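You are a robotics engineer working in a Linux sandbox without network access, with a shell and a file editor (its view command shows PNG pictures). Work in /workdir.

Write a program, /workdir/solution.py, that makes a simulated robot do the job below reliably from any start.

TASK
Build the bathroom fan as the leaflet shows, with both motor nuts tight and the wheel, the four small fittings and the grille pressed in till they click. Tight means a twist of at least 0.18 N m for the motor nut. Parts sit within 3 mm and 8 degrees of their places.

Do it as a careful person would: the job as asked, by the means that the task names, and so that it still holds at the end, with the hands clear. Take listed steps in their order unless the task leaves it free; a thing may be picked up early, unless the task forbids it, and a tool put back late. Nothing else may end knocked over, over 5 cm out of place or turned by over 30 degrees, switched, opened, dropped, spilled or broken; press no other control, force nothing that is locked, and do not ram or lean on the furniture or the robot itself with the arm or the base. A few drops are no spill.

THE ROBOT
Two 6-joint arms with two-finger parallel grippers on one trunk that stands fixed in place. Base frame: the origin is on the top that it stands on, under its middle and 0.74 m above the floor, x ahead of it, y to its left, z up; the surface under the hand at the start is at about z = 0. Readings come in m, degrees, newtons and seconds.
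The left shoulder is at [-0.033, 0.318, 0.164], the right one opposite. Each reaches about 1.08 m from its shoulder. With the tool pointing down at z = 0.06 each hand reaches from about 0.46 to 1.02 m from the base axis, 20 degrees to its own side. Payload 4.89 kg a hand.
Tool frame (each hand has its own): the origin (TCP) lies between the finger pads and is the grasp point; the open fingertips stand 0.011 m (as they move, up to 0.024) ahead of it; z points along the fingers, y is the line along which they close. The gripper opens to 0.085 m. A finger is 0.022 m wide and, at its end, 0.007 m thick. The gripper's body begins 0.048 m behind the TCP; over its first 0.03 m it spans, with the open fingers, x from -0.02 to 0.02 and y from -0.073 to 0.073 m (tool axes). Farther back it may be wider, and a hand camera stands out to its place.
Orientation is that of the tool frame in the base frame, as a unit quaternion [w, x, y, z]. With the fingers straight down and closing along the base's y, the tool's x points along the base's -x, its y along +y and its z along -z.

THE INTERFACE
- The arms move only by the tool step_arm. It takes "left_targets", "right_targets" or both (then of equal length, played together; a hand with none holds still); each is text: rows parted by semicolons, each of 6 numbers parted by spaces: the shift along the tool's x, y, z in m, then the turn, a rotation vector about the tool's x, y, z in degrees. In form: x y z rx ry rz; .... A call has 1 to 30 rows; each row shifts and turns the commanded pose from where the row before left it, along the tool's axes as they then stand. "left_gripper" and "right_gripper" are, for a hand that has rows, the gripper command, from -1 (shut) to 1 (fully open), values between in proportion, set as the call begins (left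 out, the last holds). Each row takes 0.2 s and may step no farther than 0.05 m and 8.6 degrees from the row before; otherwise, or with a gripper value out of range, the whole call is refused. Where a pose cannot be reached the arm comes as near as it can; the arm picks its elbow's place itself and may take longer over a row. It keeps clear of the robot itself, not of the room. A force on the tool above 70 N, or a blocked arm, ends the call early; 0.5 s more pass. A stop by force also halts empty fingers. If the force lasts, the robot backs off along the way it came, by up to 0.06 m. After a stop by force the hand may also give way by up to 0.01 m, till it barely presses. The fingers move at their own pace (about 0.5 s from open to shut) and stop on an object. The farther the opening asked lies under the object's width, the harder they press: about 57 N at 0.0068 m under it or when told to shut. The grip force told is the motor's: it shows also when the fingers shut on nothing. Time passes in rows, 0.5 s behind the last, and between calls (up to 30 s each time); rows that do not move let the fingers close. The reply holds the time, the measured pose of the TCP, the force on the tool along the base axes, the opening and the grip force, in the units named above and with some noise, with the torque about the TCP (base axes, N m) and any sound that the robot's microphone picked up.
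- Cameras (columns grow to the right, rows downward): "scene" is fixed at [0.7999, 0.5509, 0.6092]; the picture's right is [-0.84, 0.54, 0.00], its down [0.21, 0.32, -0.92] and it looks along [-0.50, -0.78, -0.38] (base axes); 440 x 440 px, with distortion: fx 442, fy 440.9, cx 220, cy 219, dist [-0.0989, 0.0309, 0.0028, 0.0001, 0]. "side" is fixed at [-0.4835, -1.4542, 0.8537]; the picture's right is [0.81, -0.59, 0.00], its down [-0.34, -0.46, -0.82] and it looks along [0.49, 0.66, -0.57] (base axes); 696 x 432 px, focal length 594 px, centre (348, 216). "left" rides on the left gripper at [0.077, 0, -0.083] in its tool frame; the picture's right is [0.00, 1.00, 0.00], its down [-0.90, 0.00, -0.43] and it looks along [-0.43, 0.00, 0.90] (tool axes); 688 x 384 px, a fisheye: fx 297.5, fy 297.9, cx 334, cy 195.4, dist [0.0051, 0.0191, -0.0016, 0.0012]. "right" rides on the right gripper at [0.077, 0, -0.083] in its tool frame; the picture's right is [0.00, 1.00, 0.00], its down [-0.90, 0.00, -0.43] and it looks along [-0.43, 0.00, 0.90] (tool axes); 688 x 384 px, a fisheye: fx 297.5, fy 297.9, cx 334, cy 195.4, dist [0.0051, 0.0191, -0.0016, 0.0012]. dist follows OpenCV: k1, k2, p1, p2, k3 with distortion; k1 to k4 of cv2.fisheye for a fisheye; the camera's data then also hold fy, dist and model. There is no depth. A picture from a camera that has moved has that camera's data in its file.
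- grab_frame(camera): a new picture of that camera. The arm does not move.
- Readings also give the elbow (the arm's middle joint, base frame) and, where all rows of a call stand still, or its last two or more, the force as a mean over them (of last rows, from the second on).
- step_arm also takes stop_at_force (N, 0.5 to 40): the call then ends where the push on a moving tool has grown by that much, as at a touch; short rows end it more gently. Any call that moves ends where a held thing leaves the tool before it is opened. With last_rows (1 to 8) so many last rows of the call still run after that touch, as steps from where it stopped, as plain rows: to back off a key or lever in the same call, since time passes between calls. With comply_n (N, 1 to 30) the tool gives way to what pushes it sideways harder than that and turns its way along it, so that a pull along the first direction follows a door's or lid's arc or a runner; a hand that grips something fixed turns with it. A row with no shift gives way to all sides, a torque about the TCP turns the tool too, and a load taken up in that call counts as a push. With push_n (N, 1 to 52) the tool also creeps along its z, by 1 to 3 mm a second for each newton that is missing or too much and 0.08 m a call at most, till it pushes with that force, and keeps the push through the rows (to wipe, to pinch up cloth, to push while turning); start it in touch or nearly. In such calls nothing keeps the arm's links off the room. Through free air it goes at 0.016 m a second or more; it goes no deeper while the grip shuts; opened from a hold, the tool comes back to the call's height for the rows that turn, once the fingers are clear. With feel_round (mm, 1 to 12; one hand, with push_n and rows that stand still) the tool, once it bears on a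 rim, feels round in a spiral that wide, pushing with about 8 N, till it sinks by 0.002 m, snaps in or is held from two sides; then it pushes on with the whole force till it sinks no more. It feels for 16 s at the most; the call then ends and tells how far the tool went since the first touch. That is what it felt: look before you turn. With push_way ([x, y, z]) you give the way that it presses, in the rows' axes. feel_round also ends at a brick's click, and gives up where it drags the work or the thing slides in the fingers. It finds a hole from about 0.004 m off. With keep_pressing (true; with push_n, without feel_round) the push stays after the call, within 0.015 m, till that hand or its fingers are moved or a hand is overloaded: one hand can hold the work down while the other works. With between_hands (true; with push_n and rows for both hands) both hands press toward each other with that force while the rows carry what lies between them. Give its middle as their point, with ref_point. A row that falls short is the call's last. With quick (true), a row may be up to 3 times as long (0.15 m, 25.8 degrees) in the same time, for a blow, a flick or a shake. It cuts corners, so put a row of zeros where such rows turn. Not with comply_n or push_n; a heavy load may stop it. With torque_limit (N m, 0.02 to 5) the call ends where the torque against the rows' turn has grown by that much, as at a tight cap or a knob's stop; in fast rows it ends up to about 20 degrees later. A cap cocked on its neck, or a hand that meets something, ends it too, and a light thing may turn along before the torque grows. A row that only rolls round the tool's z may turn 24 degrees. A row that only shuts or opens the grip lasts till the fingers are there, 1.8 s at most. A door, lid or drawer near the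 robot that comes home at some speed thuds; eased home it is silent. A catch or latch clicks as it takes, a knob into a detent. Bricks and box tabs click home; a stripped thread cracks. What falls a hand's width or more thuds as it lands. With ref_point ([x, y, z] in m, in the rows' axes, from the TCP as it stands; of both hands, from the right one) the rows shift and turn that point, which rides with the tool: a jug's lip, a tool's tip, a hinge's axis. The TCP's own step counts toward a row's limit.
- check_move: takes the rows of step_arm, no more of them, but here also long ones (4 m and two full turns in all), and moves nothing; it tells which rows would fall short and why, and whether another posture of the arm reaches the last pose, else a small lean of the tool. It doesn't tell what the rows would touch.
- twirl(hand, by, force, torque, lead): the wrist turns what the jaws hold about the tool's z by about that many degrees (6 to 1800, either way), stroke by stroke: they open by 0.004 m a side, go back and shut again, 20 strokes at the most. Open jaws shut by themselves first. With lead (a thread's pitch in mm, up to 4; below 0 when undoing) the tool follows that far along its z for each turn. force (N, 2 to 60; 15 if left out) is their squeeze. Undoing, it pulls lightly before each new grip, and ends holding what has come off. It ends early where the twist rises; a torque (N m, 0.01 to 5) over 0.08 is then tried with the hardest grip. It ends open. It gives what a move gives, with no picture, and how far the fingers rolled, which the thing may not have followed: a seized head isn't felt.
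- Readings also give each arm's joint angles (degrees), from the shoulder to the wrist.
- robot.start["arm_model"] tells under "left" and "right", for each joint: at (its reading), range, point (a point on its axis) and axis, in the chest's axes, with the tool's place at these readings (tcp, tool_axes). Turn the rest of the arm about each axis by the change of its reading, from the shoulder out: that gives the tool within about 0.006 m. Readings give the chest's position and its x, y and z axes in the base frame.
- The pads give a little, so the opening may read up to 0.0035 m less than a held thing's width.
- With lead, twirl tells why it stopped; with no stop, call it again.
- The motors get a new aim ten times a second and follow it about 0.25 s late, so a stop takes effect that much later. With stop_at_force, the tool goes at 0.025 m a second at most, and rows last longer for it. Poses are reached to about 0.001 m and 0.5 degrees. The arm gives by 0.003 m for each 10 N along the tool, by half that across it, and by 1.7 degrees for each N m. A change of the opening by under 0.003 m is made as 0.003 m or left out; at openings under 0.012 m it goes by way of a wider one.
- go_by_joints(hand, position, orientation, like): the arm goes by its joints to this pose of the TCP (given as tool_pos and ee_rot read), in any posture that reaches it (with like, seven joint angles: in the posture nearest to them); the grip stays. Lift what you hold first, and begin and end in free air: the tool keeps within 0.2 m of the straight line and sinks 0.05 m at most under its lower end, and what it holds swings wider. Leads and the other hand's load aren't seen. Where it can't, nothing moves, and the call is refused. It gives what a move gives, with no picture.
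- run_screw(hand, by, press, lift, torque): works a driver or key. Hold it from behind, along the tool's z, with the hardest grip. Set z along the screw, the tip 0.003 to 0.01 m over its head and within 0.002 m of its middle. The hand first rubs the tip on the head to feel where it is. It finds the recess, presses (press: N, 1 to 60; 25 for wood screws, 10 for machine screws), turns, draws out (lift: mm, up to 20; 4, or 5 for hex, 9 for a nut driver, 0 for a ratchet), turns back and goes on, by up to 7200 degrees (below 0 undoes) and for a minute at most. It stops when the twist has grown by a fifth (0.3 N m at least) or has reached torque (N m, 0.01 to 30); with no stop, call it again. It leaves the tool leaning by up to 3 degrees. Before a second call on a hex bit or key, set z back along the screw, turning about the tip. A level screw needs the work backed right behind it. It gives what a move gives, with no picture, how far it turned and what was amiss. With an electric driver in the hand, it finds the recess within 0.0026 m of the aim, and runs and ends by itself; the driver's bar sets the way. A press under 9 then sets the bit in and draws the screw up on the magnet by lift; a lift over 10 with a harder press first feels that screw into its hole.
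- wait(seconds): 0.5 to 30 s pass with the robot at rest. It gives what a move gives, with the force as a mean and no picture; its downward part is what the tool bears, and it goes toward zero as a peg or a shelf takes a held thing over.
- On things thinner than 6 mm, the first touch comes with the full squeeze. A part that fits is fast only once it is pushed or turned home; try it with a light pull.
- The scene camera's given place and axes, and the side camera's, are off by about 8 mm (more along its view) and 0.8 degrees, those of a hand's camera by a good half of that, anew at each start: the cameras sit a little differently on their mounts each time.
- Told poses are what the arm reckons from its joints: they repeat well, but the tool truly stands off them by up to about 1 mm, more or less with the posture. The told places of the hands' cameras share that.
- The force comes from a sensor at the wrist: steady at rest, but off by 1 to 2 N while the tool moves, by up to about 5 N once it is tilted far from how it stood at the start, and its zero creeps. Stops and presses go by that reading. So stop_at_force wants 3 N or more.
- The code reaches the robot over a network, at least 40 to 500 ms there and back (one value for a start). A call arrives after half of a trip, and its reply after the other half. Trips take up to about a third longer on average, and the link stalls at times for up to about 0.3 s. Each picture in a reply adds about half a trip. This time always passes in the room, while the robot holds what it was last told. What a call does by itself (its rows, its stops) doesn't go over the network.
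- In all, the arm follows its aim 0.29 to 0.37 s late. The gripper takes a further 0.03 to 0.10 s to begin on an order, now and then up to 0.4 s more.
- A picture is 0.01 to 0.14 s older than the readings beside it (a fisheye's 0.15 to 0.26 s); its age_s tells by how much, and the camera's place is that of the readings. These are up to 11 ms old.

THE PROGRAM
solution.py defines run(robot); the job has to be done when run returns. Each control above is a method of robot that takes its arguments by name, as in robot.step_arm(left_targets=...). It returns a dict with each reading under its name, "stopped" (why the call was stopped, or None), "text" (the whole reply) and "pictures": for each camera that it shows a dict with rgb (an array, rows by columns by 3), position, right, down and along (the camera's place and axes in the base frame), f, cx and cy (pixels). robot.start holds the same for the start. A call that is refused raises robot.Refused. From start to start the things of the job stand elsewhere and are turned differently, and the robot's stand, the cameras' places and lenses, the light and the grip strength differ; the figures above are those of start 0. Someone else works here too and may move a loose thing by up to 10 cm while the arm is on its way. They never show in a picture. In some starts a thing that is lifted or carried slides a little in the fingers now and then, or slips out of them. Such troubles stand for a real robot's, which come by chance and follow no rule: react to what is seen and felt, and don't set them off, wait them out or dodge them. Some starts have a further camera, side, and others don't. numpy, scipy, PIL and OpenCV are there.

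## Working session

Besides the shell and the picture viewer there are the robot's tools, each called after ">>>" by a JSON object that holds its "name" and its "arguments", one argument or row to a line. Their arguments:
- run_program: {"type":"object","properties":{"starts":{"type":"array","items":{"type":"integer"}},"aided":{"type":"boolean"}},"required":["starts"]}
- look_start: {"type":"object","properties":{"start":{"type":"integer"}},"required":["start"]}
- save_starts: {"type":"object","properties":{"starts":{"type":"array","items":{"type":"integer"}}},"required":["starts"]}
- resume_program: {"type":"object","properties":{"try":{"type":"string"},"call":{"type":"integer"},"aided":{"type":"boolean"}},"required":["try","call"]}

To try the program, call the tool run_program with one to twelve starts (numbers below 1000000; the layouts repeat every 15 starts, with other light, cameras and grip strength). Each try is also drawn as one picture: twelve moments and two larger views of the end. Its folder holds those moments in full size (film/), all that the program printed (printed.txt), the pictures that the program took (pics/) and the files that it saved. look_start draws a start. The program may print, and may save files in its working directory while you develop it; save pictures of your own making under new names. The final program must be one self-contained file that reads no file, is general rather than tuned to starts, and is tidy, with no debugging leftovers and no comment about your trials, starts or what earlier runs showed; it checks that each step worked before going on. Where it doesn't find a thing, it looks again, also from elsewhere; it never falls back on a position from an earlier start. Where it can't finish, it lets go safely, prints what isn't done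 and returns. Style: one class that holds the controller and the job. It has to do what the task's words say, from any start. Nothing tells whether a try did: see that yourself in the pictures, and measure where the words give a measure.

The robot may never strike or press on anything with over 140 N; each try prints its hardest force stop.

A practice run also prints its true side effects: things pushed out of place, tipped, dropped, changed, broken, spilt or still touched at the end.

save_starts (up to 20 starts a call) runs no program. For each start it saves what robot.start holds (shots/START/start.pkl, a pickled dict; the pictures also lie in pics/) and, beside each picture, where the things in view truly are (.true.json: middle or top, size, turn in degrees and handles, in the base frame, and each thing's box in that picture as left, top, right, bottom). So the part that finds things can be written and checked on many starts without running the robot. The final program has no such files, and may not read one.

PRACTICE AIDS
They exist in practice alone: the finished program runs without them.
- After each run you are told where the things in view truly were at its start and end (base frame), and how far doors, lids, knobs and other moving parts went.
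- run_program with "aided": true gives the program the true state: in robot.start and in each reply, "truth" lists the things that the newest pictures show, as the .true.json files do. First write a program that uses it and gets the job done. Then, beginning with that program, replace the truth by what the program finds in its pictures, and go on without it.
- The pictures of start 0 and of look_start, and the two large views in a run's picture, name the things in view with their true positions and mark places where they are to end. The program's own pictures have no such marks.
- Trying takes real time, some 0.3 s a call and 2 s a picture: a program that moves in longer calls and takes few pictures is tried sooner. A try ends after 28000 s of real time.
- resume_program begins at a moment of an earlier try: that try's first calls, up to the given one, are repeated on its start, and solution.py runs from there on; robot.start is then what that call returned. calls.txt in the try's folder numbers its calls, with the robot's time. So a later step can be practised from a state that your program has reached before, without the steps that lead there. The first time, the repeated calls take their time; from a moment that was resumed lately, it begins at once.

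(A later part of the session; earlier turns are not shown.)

>>> {"name": "run_program", "arguments": {
  "starts": [102,100,95,96,63,78,45,49],
  "aided": true
}}

```text
start 102: the program ran to its end; ended at 334 s after 209 calls; force stops 0; side effects: none; picture: runs/033_start102/film.png
truly, at the start (base frame, m): fan housing middle [0.293, -0.583, 0.041], turned -161.0 degrees; motor mount middle [0.138, -0.256, 0.006], turned 50.0 degrees; fan motor middle [0.325, -0.855, 0.038], turned -90.0 degrees; motor mount middle [0.132, -0.133, 0.006], turned -79.0 degrees; duct collar middle [0.462, -0.975, 0.051], turned -66.0 degrees; motor nut middle [0.073, -0.255, 0.008], turned 145.0 degrees; motor capacitor middle [0.355, -0.993, 0.019], turned -3.0 degrees; motor nut middle [0.233, -0.39, 0.014], turned -90.0 degrees; blower wheel middle [0.432, -0.825, 0.019], turned -90.0 degrees; fan grille middle [0.383, -0.3, 0.023], turned -90.0 degrees; fan receptacle middle [0.273, -0.78, 0.016], turned 109.0 degrees; cable gland middle [0.124, -0.866, 0.014], turned 47.0 degrees; humidity sensor middle [0.234, -0.992, 0.016], turned -42.0 degrees; fan parts board middle [0.35, -0.89, 0.006], turned -90.0 degrees
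truly, at the end (base frame, m): fan housing middle [0.295, -0.577, 0.041], turned -160.0 degrees; fan motor middle [0.298, -0.576, 0.04], turned 21.0 degrees; motor mount middle [0.356, -0.553, 0.026], turned -117.0 degrees; duct collar middle [0.184, -0.618, 0.048], turned -160.0 degrees; motor nut middle [0.073, -0.255, 0.008], turned 145.0 degrees; motor capacitor middle [0.357, -0.994, 0.019], turned -22.0 degrees; motor nut middle [0.233, -0.39, 0.014], turned -90.0 degrees; blower wheel middle [0.432, -0.825, 0.019], turned -90.0 degrees; fan grille middle [0.383, -0.3, 0.023], turned -90.0 degrees; fan receptacle middle [0.273, -0.78, 0.016], turned 109.0 degrees; cable gland middle [0.124, -0.866, 0.014], turned 47.0 degrees; humidity sensor middle [0.234, -0.992, 0.016], turned -42.0 degrees; fan parts board middle [0.35, -0.89, 0.006], turned -90.0 degrees; orange crew t-shirt middle [0.192, 0.143, 0.044], its own corners (two of the hem, then the upper outer ends) [[0.098, 0.135, 0.003], [0.202, 0.162, 0.002], [0.111, 0.014, 0.012], [0.123, 0.202, 0.001]], the middle of its top edge [0.302, 0.111, 0.004], 12% lying open; fan grille board middle [0.35, -0.3, 0.006], turned -90.0 degrees
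mount 1: it is no longer there
not fitted: ['nut 1', 'nut 2', 'wheel', 'gland', 'receptacle', 'sensor', 'capacitor', 'grille']

start 100: the program ran to its end; ended at 269 s after 190 calls; force stops 0; side effects: none; picture: runs/033_start100/film.png
truly, at the start (base frame, m): fan housing middle [0.312, -0.601, 0.041], turned -22.0 degrees; motor mount middle [0.251, -0.195, 0.012], turned -7.0 degrees; fan motor middle [0.328, -0.87, 0.038], turned -89.0 degrees; motor mount middle [0.124, -0.169, 0.006], turned -88.0 degrees; duct collar middle [0.452, -0.999, 0.051], turned -110.0 degrees; motor nut middle [0.123, -0.248, 0.008], turned 159.0 degrees; motor capacitor middle [0.309, -0.987, 0.019], turned -94.0 degrees; motor nut middle [0.231, -0.363, 0.014], turned -148.0 degrees; blower wheel middle [0.435, -0.838, 0.019], turned -89.0 degrees; fan grille middle [0.383, -0.3, 0.023], turned -90.0 degrees; fan receptacle middle [0.244, -0.823, 0.021], turned -89.0 degrees; cable gland middle [0.169, -0.914, 0.014], turned 76.0 degrees; humidity sensor middle [0.248, -0.987, 0.022], turned -89.0 degrees; fan parts board middle [0.354, -0.905, 0.006], turned -89.0 degrees; fan grille board middle [0.35, -0.3, 0.006], turned -90.0 degrees
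truly, at the end (base frame, m): fan housing middle [0.311, -0.601, 0.041], turned -22.0 degrees; motor mount middle [0.365, -0.623, 0.026], turned -45.0 degrees; fan motor middle [0.307, -0.6, 0.04], turned -22.0 degrees; motor mount middle [0.251, -0.576, 0.026], turned -154.0 degrees; duct collar middle [0.42, -0.646, 0.048], turned -22.0 degrees; motor nut middle [0.123, -0.248, 0.008], turned 159.0 degrees; motor capacitor middle [0.307, -0.987, 0.019], turned -171.0 degrees; motor nut middle [0.231, -0.363, 0.014], turned -148.0 degrees; blower wheel middle [0.435, -0.838, 0.019], turned -89.0 degrees; fan grille middle [0.383, -0.3, 0.023], turned -90.0 degrees; fan receptacle middle [0.244, -0.823, 0.021], turned -89.0 degrees; cable gland middle [0.169, -0.914, 0.014], turned 76.0 degrees; humidity sensor middle [0.248, -0.987, 0.022], turned -89.0 degrees; fan leaflet middle [0.622, -0.577, 0.133], turned -90.0 degrees; fan parts board middle [0.354, -0.905, 0.006], turned -89.0 degrees; fan grille board middle [0.35, -0.3, 0.006], turned -90.0 degrees
not fitted: ['nut 1', 'nut 2', 'wheel', 'gland', 'receptacle', 'sensor', 'capacitor', 'grille']

start 95: the program ran to its end; ended at 348 s after 229 calls; force stops 0; side effects: none; picture: runs/033_start95/film.png
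truly, at the start (base frame, m): fan housing middle [0.355, -0.595, 0.041], turned 150.0 degrees; motor mount middle [0.126, -0.295, 0.006], turned 92.0 degrees; fan motor middle [0.325, -0.855, 0.038], turned -90.0 degrees; motor mount middle [0.265, -0.147, 0.006], turned 105.0 degrees; duct collar middle [0.438, -0.96, 0.051], turned 27.0 degrees; motor nut middle [0.065, -0.302, 0.008], turned -29.0 degrees; motor capacitor middle [0.355, -0.982, 0.019], turned 118.0 degrees; motor nut middle [0.233, -0.39, 0.014], turned -90.0 degrees; blower wheel middle [0.432, -0.825, 0.019], turned -90.0 degrees; fan grille middle [0.383, -0.3, 0.023], turned -90.0 degrees; fan receptacle middle [0.303, -0.972, 0.016], turned 24.0 degrees; cable gland middle [0.229, -0.902, 0.02], turned -171.0 degrees; humidity sensor middle [0.242, -0.97, 0.022], turned -90.0 degrees; fan parts board middle [0.35, -0.89, 0.006], turned -90.0 degrees; orange crew t-shirt middle [0.192, 0.143, 0.044], its own corners (two of the hem, then the upper outer ends) [[0.098, 0.135, 0.003], [0.202, 0.162, 0.002], [0.111, 0.014, 0.012], [0.123, 0.202, 0.001]], the middle of its top edge [0.302, 0.111, 0.004], 12% lying open; fan grille board middle [0.35, -0.3, 0.006], turned -90.0 degrees
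truly, at the end (base frame, m): fan housing middle [0.356, -0.596, 0.041], turned 150.0 degrees; motor mount middle [0.413, -0.628, 0.026], turned 172.0 degrees; fan motor middle [0.359, -0.597, 0.04], turned -29.0 degrees; motor mount middle [0.305, -0.567, 0.026], turned -29.0 degrees; duct collar middle [0.253, -0.538, 0.048], turned 150.0 degrees; motor nut middle [0.065, -0.302, 0.008], turned -29.0 degrees; motor capacitor middle [0.357, -0.981, 0.019], turned 29.0 degrees; motor nut middle [0.233, -0.39, 0.014], turned -90.0 degrees; blower wheel middle [0.432, -0.825, 0.019], turned -90.0 degrees; fan grille middle [0.383, -0.3, 0.023], turned -90.0 degrees; fan receptacle middle [0.303, -0.972, 0.016], turned 24.0 degrees; cable gland middle [0.229, -0.902, 0.02], turned -171.0 degrees; humidity sensor middle [0.242, -0.97, 0.022], turned -90.0 degrees; fan grille board middle [0.35, -0.3, 0.006], turned -90.0 degrees; fan leaflet middle [0.621, -0.584, 0.133], turned -90.0 degrees; orange crew t-shirt middle [0.192, 0.143, 0.044], its own corners (two of the hem, then the upper outer ends) [[0.098, 0.135, 0.003], [0.202, 0.162, 0.002], [0.111, 0.014, 0.012], [0.123, 0.202, 0.001]], the middle of its top edge [0.302, 0.111, 0.004], 12% lying open
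motor: it has left the fingers
motor: it has left the fingers
not fitted: ['nut 1', 'nut 2', 'wheel', 'gland', 'receptacle', 'sensor', 'capacitor', 'grille']

start 96: the program ran to its end; ended at 338 s after 209 calls; force stops 0; side effects: none; picture: runs/033_start96/film.png
truly, at the start (base frame, m): fan housing middle [0.357, -0.603, 0.041], turned 151.0 degrees; motor mount middle [0.097, -0.281, 0.006], turned -108.0 degrees; fan motor middle [0.325, -0.855, 0.038], turned -90.0 degrees; motor mount middle [0.216, -0.136, 0.006], turned 100.0 degrees; duct collar middle [0.416, -0.974, 0.051], turned 1.0 degrees; motor nut middle [0.063, -0.194, 0.008], turned 177.0 degrees; motor capacitor middle [0.334, -1.004, 0.019], turned 40.0 degrees; motor nut middle [0.233, -0.39, 0.014], turned -90.0 degrees; blower wheel middle [0.434, -0.859, 0.019], turned 92.0 degrees; fan grille middle [0.383, -0.3, 0.023], turned -90.0 degrees; fan receptacle middle [0.242, -0.805, 0.021], turned -90.0 degrees; cable gland middle [0.169, -0.895, 0.014], turned -75.0 degrees; humidity sensor middle [0.25, -1.003, 0.016], turned 1.0 degrees; fan parts board middle [0.35, -0.89, 0.006], turned -90.0 degrees
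truly, at the end (base frame, m): fan housing middle [0.36, -0.606, 0.041], turned 151.0 degrees; motor mount middle [0.309, -0.578, 0.026], turned -141.0 degrees; fan motor middle [0.364, -0.607, 0.04], turned -29.0 degrees; motor mount middle [0.418, -0.638, 0.026], turned -7.0 degrees; duct collar middle [0.257, -0.549, 0.048], turned 151.0 degrees; motor nut middle [0.063, -0.194, 0.008], turned 177.0 degrees; motor capacitor middle [0.334, -1.002, 0.019], turned 99.0 degrees; motor nut middle [0.233, -0.39, 0.014], turned -90.0 degrees; blower wheel middle [0.434, -0.859, 0.019], turned 92.0 degrees; fan grille middle [0.383, -0.3, 0.023], turned -90.0 degrees; fan receptacle middle [0.242, -0.805, 0.021], turned -90.0 degrees; cable gland middle [0.169, -0.895, 0.014], turned -75.0 degrees; humidity sensor middle [0.25, -1.003, 0.016], turned 1.0 degrees; fan grille board middle [0.35, -0.3, 0.006], turned -90.0 degrees; fan leaflet middle [0.629, -0.557, 0.133], turned -92.0 degrees; fan parts board middle [0.35, -0.89, 0.006], turned -90.0 degrees
mount 2: it does not sit in the fingers as it should
not fitted: ['nut 1', 'nut 2', 'wheel', 'gland', 'receptacle', 'sensor', 'capacitor', 'grille']

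start 63: the program ran to its end; ended at 320 s after 186 calls; force stops 0; side effects: none; picture: runs/033_start63/film.png
truly, at the start (base frame, m): fan housing middle [0.334, -0.601, 0.041], turned 24.0 degrees; motor mount middle [0.139, -0.232, 0.006], turned 101.0 degrees; fan motor middle [0.325, -0.855, 0.038], turned -90.0 degrees; motor mount middle [0.254, -0.141, 0.006], turned -61.0 degrees; duct collar middle [0.453, -0.975, 0.051], turned 70.0 degrees; motor nut middle [0.185, -0.312, 0.008], turned 155.0 degrees; motor capacitor middle [0.344, -0.981, 0.019], turned 123.0 degrees; motor nut middle [0.233, -0.39, 0.014], turned -90.0 degrees; blower wheel middle [0.432, -0.825, 0.019], turned -90.0 degrees; fan grille middle [0.383, -0.3, 0.023], turned -90.0 degrees; fan receptacle middle [0.242, -0.805, 0.021], turned -90.0 degrees; cable gland middle [0.128, -0.917, 0.014], turned -32.0 degrees; humidity sensor middle [0.28, -0.97, 0.016], turned -90.0 degrees; fan parts board middle [0.35, -0.89, 0.006], turned -90.0 degrees; fan grille board middle [0.35, -0.3, 0.006], turned -90.0 degrees
truly, at the end (base frame, m): fan housing middle [0.334, -0.601, 0.041], turned 24.0 degrees; motor mount middle [0.387, -0.579, 0.026], turned 64.0 degrees; fan motor middle [0.33, -0.603, 0.04], turned 24.0 degrees; motor mount middle [0.273, -0.628, 0.026], turned -138.0 degrees; duct collar middle [0.442, -0.554, 0.048], turned 24.0 degrees; motor nut middle [0.185, -0.312, 0.008], turned 155.0 degrees; motor capacitor middle [0.346, -0.979, 0.019], turned 43.0 degrees; motor nut middle [0.233, -0.39, 0.014], turned -90.0 degrees; blower wheel middle [0.432, -0.825, 0.019], turned -90.0 degrees; fan grille middle [0.383, -0.3, 0.023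], turned -90.0 degrees; fan receptacle middle [0.242, -0.805, 0.021], turned -90.0 degrees; cable gland middle [0.128, -0.917, 0.014], turned -32.0 degrees; humidity sensor middle [0.28, -0.97, 0.016], turned -90.0 degrees; fan leaflet middle [0.623, -0.565, 0.133], turned -89.0 degrees; fan grille board middle [0.35, -0.3, 0.006], turned -90.0 degrees; fan parts board middle [0.35, -0.89, 0.006], turned -90.0 degrees
not fitted: ['nut 1', 'nut 2', 'wheel', 'gland', 'receptacle', 'sensor', 'capacitor', 'grille']

start 78: the program ran to its end; ended at 366 s after 218 calls; force stops 0; side effects: none; picture: runs/033_start78/film.png
truly, at the start (base frame, m): fan housing middle [0.334, -0.601, 0.041], turned 24.0 degrees; motor mount middle [0.139, -0.232, 0.006], turned 101.0 degrees; fan motor middle [0.325, -0.855, 0.038], turned -90.0 degrees; motor mount middle [0.254, -0.141, 0.006], turned -61.0 degrees; duct collar middle [0.453, -0.975, 0.051], turned 70.0 degrees; motor nut middle [0.185, -0.312, 0.008], turned 155.0 degrees; motor capacitor middle [0.344, -0.981, 0.019], turned 123.0 degrees; motor nut middle [0.233, -0.39, 0.014], turned -90.0 degrees; blower wheel middle [0.432, -0.825, 0.019], turned -90.0 degrees; fan grille middle [0.383, -0.3, 0.023], turned -90.0 degrees; fan receptacle middle [0.242, -0.805, 0.021], turned -90.0 degrees; cable gland middle [0.128, -0.917, 0.014], turned -32.0 degrees; humidity sensor middle [0.28, -0.97, 0.016], turned -90.0 degrees; fan parts board middle [0.35, -0.89, 0.006], turned -90.0 degrees; orange crew t-shirt middle [0.192, 0.143, 0.044], its own corners (two of the hem, then the upper outer ends) [[0.098, 0.135, 0.003], [0.202, 0.162, 0.002], [0.111, 0.014, 0.012], [0.123, 0.202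, 0.001]], the middle of its top edge [0.302, 0.111, 0.004], 12% lying open; fan grille board middle [0.35, -0.3, 0.006], turned -90.0 degrees
truly, at the end (base frame, m): fan housing middle [0.334, -0.602, 0.041], turned 23.0 degrees; motor mount middle [0.387, -0.579, 0.026], turned 63.0 degrees; fan motor middle [0.33, -0.603, 0.04], turned 23.0 degrees; motor mount middle [0.273, -0.628, 0.026], turned -141.0 degrees; duct collar middle [0.443, -0.557, 0.048], turned 23.0 degrees; motor nut middle [0.185, -0.312, 0.008], turned 155.0 degrees; motor capacitor middle [0.346, -0.979, 0.019], turned 43.0 degrees; motor nut middle [0.233, -0.39, 0.014], turned -90.0 degrees; blower wheel middle [0.432, -0.825, 0.019], turned -90.0 degrees; fan grille middle [0.383, -0.3, 0.023], turned -90.0 degrees; fan receptacle middle [0.242, -0.805, 0.021], turned -90.0 degrees; cable gland middle [0.128, -0.917, 0.014], turned -32.0 degrees; humidity sensor middle [0.28, -0.97, 0.016], turned -90.0 degrees; fan leaflet middle [0.623, -0.565, 0.133], turned -89.0 degrees; fan grille board middle [0.35, -0.3, 0.006], turned -90.0 degrees; fan parts board middle [0.35, -0.89, 0.006], turned -90.0 degrees
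collar: it has left the fingers
not fitted: ['nut 1', 'nut 2', 'wheel', 'gland', 'receptacle', 'sensor', 'capacitor', 'grille']

start 45: the program ran to its end; ended at 301 s after 201 calls; force stops 0; side effects: none; picture: runs/033_start45/film.png
truly, at the start (base frame, m): fan housing middle [0.349, -0.568, 0.041], turned -86.0 degrees; motor mount middle [0.095, -0.319, 0.006], turned -152.0 degrees; fan motor middle [0.325, -0.855, 0.038], turned -90.0 degrees; motor mount middle [0.083, -0.178, 0.006], turned 159.0 degrees; duct collar middle [0.44, -0.949, 0.051], turned -124.0 degrees; motor nut middle [0.265, -0.13, 0.008], turned -90.0 degrees; motor capacitor middle [0.308, -0.976, 0.019], turned -60.0 degrees; motor nut middle [0.233, -0.373, 0.014], turned 159.0 degrees; blower wheel middle [0.432, -0.825, 0.019], turned -90.0 degrees; fan grille middle [0.383, -0.3, 0.023], turned -90.0 degrees; fan receptacle middle [0.242, -0.805, 0.021], turned -90.0 degrees; cable gland middle [0.147, -0.971, 0.014], turned 29.0 degrees; humidity sensor middle [0.242, -0.97, 0.022], turned -90.0 degrees; fan parts board middle [0.35, -0.89, 0.006], turned -90.0 degrees
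truly, at the end (base frame, m): fan housing middle [0.349, -0.568, 0.041], turned -86.0 degrees; motor mount middle [0.352, -0.627, 0.026], turned -119.0 degrees; fan motor middle [0.348, -0.565, 0.04], turned -86.0 degrees; motor mount middle [0.344, -0.502, 0.026], turned 10.0 degrees; duct collar middle [0.356, -0.686, 0.048], turned -86.0 degrees; motor nut middle [0.265, -0.13, 0.008], turned -90.0 degrees; motor capacitor middle [0.31, -0.975, 0.019], turned 29.0 degrees; motor nut middle [0.233, -0.373, 0.014], turned 159.0 degrees; blower wheel middle [0.432, -0.825, 0.019], turned -90.0 degrees; fan grille middle [0.383, -0.3, 0.023], turned -90.0 degrees; fan receptacle middle [0.242, -0.805, 0.021], turned -90.0 degrees; cable gland middle [0.147, -0.971, 0.014], turned 29.0 degrees; humidity sensor middle [0.242, -0.97, 0.022], turned -90.0 degrees; fan parts board middle [0.35, -0.89, 0.006], turned -90.0 degrees; fan leaflet middle [0.618, -0.555, 0.133], turned -89.0 degrees; orange crew t-shirt middle [0.192, 0.143, 0.044], its own corners (two of the hem, then the upper outer ends) [[0.098, 0.135, 0.003], [0.202, 0.162, 0.002], [0.111, 0.014, 0.012], [0.123, 0.202, 0.001]], the middle of its top edge [0.302, 0.111, 0.004], 12% lying open
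not fitted: ['nut 1', 'nut 2', 'wheel', 'gland', 'receptacle', 'sensor', 'capacitor', 'grille']

start 49: the program ran to its end; ended at 424 s after 294 calls; force stops 0; side effects: none; picture: runs/033_start49/film.png
truly, at the start (base frame, m): fan housing middle [0.304, -0.58, 0.041], turned 168.0 degrees; motor mount middle [0.245, -0.334, 0.012], turned -18.0 degrees; fan motor middle [0.325, -0.855, 0.038], turned -90.0 degrees; motor mount middle [0.271, -0.143, 0.006], turned 65.0 degrees; duct collar middle [0.423, -0.99, 0.051], turned -67.0 degrees; motor nut middle [0.081, -0.281, 0.008], turned -176.0 degrees; motor capacitor middle [0.281, -0.985, 0.019], turned 47.0 degrees; motor nut middle [0.233, -0.39, 0.014], turned -90.0 degrees; blower wheel middle [0.436, -0.81, 0.019], turned 101.0 degrees; fan grille middle [0.383, -0.3, 0.023], turned -90.0 degrees; fan receptacle middle [0.272, -0.808, 0.016], turned -58.0 degrees; cable gland middle [0.131, -0.864, 0.014], turned -53.0 degrees; humidity sensor middle [0.242, -0.97, 0.022], turned -90.0 degrees; fan parts board middle [0.35, -0.89, 0.006], turned -90.0 degrees; orange crew t-shirt middle [0.192, 0.143, 0.044], its own corners (two of the hem, then the upper outer ends) [[0.098, 0.135, 0.003], [0.202, 0.162, 0.002], [0.111, 0.014, 0.012], [0.123, 0.202, 0.001]], the middle of its top edge [0.302, 0.111, 0.004], 12% lying open; fan grille board middle [0.35, -0.3, 0.006], turned -90.0 degrees
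truly, at the end (base frame, m): fan housing middle [0.304, -0.58, 0.041], turned 168.0 degrees; motor mount middle [0.369, -0.593, 0.026], turned -73.0 degrees; fan motor middle [0.307, -0.581, 0.04], turned -12.0 degrees; motor mount middle [0.247, -0.567, 0.026], turned -52.0 degrees; duct collar middle [0.189, -0.554, 0.048], turned 168.0 degrees; motor nut middle [0.081, -0.281, 0.008], turned -176.0 degrees; motor capacitor middle [0.281, -0.983, 0.019], turned 79.0 degrees; motor nut middle [0.233, -0.39, 0.014], turned -90.0 degrees; blower wheel middle [0.436, -0.81, 0.019], turned 101.0 degrees; fan grille middle [0.383, -0.3, 0.023], turned -90.0 degrees; fan receptacle middle [0.272, -0.808, 0.016], turned -58.0 degrees; cable gland middle [0.131, -0.864, 0.014], turned -53.0 degrees; humidity sensor middle [0.242, -0.97, 0.022], turned -90.0 degrees; fan grille board middle [0.35, -0.3, 0.006], turned -90.0 degrees; orange crew t-shirt middle [0.192, 0.143, 0.044], its own corners (two of the hem, then the upper outer ends) [[0.098, 0.135, 0.003], [0.202, 0.162, 0.002], [0.111, 0.014, 0.012], [0.123, 0.202, 0.001]], the middle of its top edge [0.302, 0.111, 0.004], 12% lying open; fan parts board middle [0.35, -0.89, 0.006], turned -90.0 degrees
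collar: it has left the fingers
collar: this grip does not suit its seat
not fitted: ['nut 1', 'nut 2', 'wheel', 'gland', 'receptacle', 'sensor', 'capacitor', 'grille']
```

```bash
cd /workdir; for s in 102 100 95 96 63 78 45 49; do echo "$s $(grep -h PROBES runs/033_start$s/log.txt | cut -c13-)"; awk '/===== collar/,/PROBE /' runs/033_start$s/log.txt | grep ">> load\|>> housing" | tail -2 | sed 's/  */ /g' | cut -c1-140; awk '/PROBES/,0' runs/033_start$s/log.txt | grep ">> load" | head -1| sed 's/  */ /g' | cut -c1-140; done
```

```text
102   y0.2 x-0.7!>-0.7 no1 | y1.5 x-0.8!>-0.6 no0 | y-1.7 x-0.7!>-0.7 IN-10 | y3.0 x-0.7!>-0.4 no0 | y-2.8 x-0.7>-0.5 IN-10 | y5.1 x-1.2>0.0 no0 | y-3.5 x-0.9>-0.7 IN-9 | y0.4 x-0.8>-0.5 no1 |
 >> load 0.9238 [178.0 -624.2 112.9] tilt 0 yaw -161.3 slid [-0.2 2.3 -0.1] | err [-0.0 -1.2 -0.1] tilt 0 yaw -161.0
 >> housing 0.8704 [294.0 -583.9 41.0] tilt 0 yaw -161.3 | err [1.0 -0.9 0.0] tilt 0 yaw -161.0
 >> load 0.9097 [179.2 -624.6 111.6] tilt 1 yaw -161.3 slid [-0.5 2.2 0.3] | err [0.2 -1.6 0.6] tilt 1 yaw -161.0
100   y0.6 x-0.8>-1.1 IN-9 | y1.0 x-1.0>-0.3 IN-10 | y-0.7 x-1.0!>-1.0 IN-10 | y2.8 x-0.8!>-1.1 no0 | y-0.9 x-1.1>-0.5 IN-10 | y3.9 x-1.1>-0.6 no0 | y-3.7 x-0.8>-0.6 no0 | y-0.7 x-0.7>-0.4 IN-10 |
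 >> load 0.9389 [425.1 -647.3 111.9] tilt 0 yaw -22.1 slid [-0.3 0.2 -0.0] | err [0.1 0.7 -0.1] tilt 0 yaw -22.0
 >> housing 0.8394 [311.1 -601.2 41.0] tilt 0 yaw -22.2 | err [-0.9 -0.2 0.0] tilt 0 yaw -22.0
 >> load 0.9348 [424.3 -648.0 111.9] tilt 0 yaw -22.2 slid [0.1 -0.0 -0.3] | err [-0.7 0.0 -0.1] tilt 0 yaw -22.0
95   y-0.7 x-0.7>-0.3 IN-10 | y1.6 x-0.7>0.3 no1 | y-1.7 x-0.7>-0.0 IN-10 | y2.8 x-0.9>-0.2 no1 | y-2.4 x-0.9>-0.2 IN-10 | y4.1 x-1.0>-0.1 no0 | y-3.6 x-1.0>0.0 no1 | y-0.1 x-1.0>-1.3 IN-10 |
 >> load 0.9474 [247.9 -537.4 110.0] tilt 0 yaw 150.5 slid [-0.1 1.4 0.2] | err [-0.1 -1.4 -0.0] tilt 0 yaw 151.0
 >> housing 0.8366 [356.3 -596.5 41.0] tilt 0 yaw 150.3 | err [0.3 -1.5 0.0] tilt 0 yaw 150.0
 >> load 0.9451 [249.0 -537.5 111.5] tilt 0 yaw 150.2 slid [-0.1 1.8 -0.0] | err [-0.0 -1.5 0.5] tilt 0 yaw 150.0
96   y1.1 x-0.4>0.2 IN-10 | y1.5 x-0.4>0.4 IN-10 | y-0.7 x-0.3>-0.3 no1 | y2.1 x-0.5>0.4 IN-10 | y-2.0 x-0.2>-0.3 no1 | y3.2 x-0.4>0.3 IN-11 | y-3.3 x-0.1>-0.1 no1 | y0.3 x-0.4>-0.3 no0 |
 >> load 0.9397 [251.4 -542.0 110.0] tilt 0 yaw 151.1 slid [0.5 -1.9 0.3] | err [0.4 -0.0 -0.0] tilt 0 yaw 151.0
 >> housing 0.7783 [357.8 -603.1 41.0] tilt 0 yaw 151.1 | err [0.8 -0.1 0.0] tilt 0 yaw 151.0
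 >> load 0.9436 [252.0 -541.5 111.7] tilt 0 yaw 151.1 slid [0.2 -2.3 0.0] | err [1.0 0.5 0.7] tilt 1 yaw 151.0
63   y-0.2 x-2.9!>-2.0 IN-10 | y0.8 x-2.3!>-1.9 IN-10 | y-0.8 x-3.0!>-2.0 IN-10 | y2.0 x-2.7!>-1.7 no-1 | y-2.9 x-2.6!>-1.9 no-0 | y2.9 x-2.7!>-1.4 no-1 | y-4.1 x-2.4!>-1.3 no-0 | y-0.3 x-2.3!>-1.6 IN-10 |
 >> load 0.7099 [448.5 -551.7 110.5] tilt 0 yaw 23.9 slid [1.4 0.4 -0.4] | err [1.5 0.3 -0.5] tilt 2 yaw 24.0
 >> housing 0.8297 [335.1 -601.1 41.0] tilt 0 yaw 23.3 | err [1.1 -0.1 0.0] tilt 0 yaw 24.0
 >> load 0.6981 [449.3 -552.4 112.3] tilt 0 yaw 23.4 slid [1.0 0.4 -0.8] | err [1.3 -0.4 -0.7] tilt 1 yaw 23.0
78   y-1.2 x-0.0>0.4 IN-9 | y0.5 x0.1>0.3 no1 | y-1.7 x0.2>0.5 IN-10 | y2.1 x0.2>0.2 no0 | y-1.8 x0.4>0.8 IN-10 | y4.3 x0.1>1.1 no0 | y-3.1 x0.3>0.9 IN-10 | y-0.0 x-0.2>0.9 no0 |
 >> load 0.7392 [444.2 -549.8 112.0] tilt 0 yaw 23.7 slid [-1.1 -1.5 0.3] | err [-0.8 1.2 -0.0] tilt 0 yaw 24.0
 >> housing 0.9346 [333.3 -599.9 41.0] tilt 0 yaw 23.7 | err [-0.7 1.1 0.0] tilt 0 yaw 24.0
 >> load 0.7721 [443.2 -548.9 111.1] tilt 0 yaw 23.6 slid [-1.4 -2.2 0.4] | err [-0.8 1.1 0.1] tilt 0 yaw 24.0
45   y0.2 x-1.4!>-1.7 IN-10 | y1.1 x-1.4!>-1.8 IN-10 | y-0.4 x-1.7!>-1.8 IN-10 | y2.7 x-1.8!>-1.5 no-0 | y-2.3 x-1.4!>-1.4 no0 | y3.8 x-1.4!>-1.1 no-0 | y-3.0 x-1.4!>-1.1 no0 | y-0.1 x-1.0>-0.8 IN-9 |
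 >> load 0.8525 [356.2 -691.7 111.0] tilt 1 yaw -86.1 slid [-1.0 -0.5 -0.6] | err [-0.8 0.3 0.0] tilt 0 yaw -86.0
 >> housing 0.8262 [348.5 -568.3 41.0] tilt 0 yaw -86.3 | err [-0.5 -0.3 0.0] tilt 0 yaw -86.0
 >> load 0.8199 [356.7 -692.0 112.0] tilt 0 yaw -86.3 slid [-0.8 -0.4 -0.4] | err [-0.3 0.0 -0.0] tilt 1 yaw -86.0
49   y0.1 x-0.2>0.2 no-0 | y1.5 x-0.3!>-0.3 no-1 | y-1.3 x-0.4>-0.3 no-1 | y2.4 x-0.5>0.3 no-1 | y-1.7 x-0.2>-0.3 no-1 | y3.5 x-0.5!>-0.3 IN-10 | y-3.4 x-0.5!>-0.4 no-0 | y0.1 x-0.7>0.1 no-1 |
 >> load 0.8505 [185.8 -551.0 107.3] tilt 3 yaw 167.7 slid [-0.5 -1.9 3.9] | err [0.8 -0.0 0.3] tilt 3 yaw 168.0
 >> housing 0.891 [304.7 -579.3 41.0] tilt 0 yaw 167.8 | err [0.7 0.7 0.0] tilt 0 yaw 168.0
 >> load 0.8747 [185.3 -550.9 111.4] tilt 0 yaw 167.9 slid [-0.1 -2.4 0.4] | err [0.3 0.1 -0.6] tilt 1 yaw 168.0
```

```bash
cd /workdir && ls && diff -rq src src_032; wc -l src/*.py
```

```text
bank
build.py
dev
pics
runs
shots
solution.py
src
src_022
src_023
src_024
src_025
src_026
src_027
src_030
src_031
src_032
start0
tools
view
   86 src/a_head.py
  426 src/b_models.py
  226 src/c_motion.py
  415 src/d_vision.py
  189 src/e_plan.py
  279 src/f_job.py
 1621 total
```

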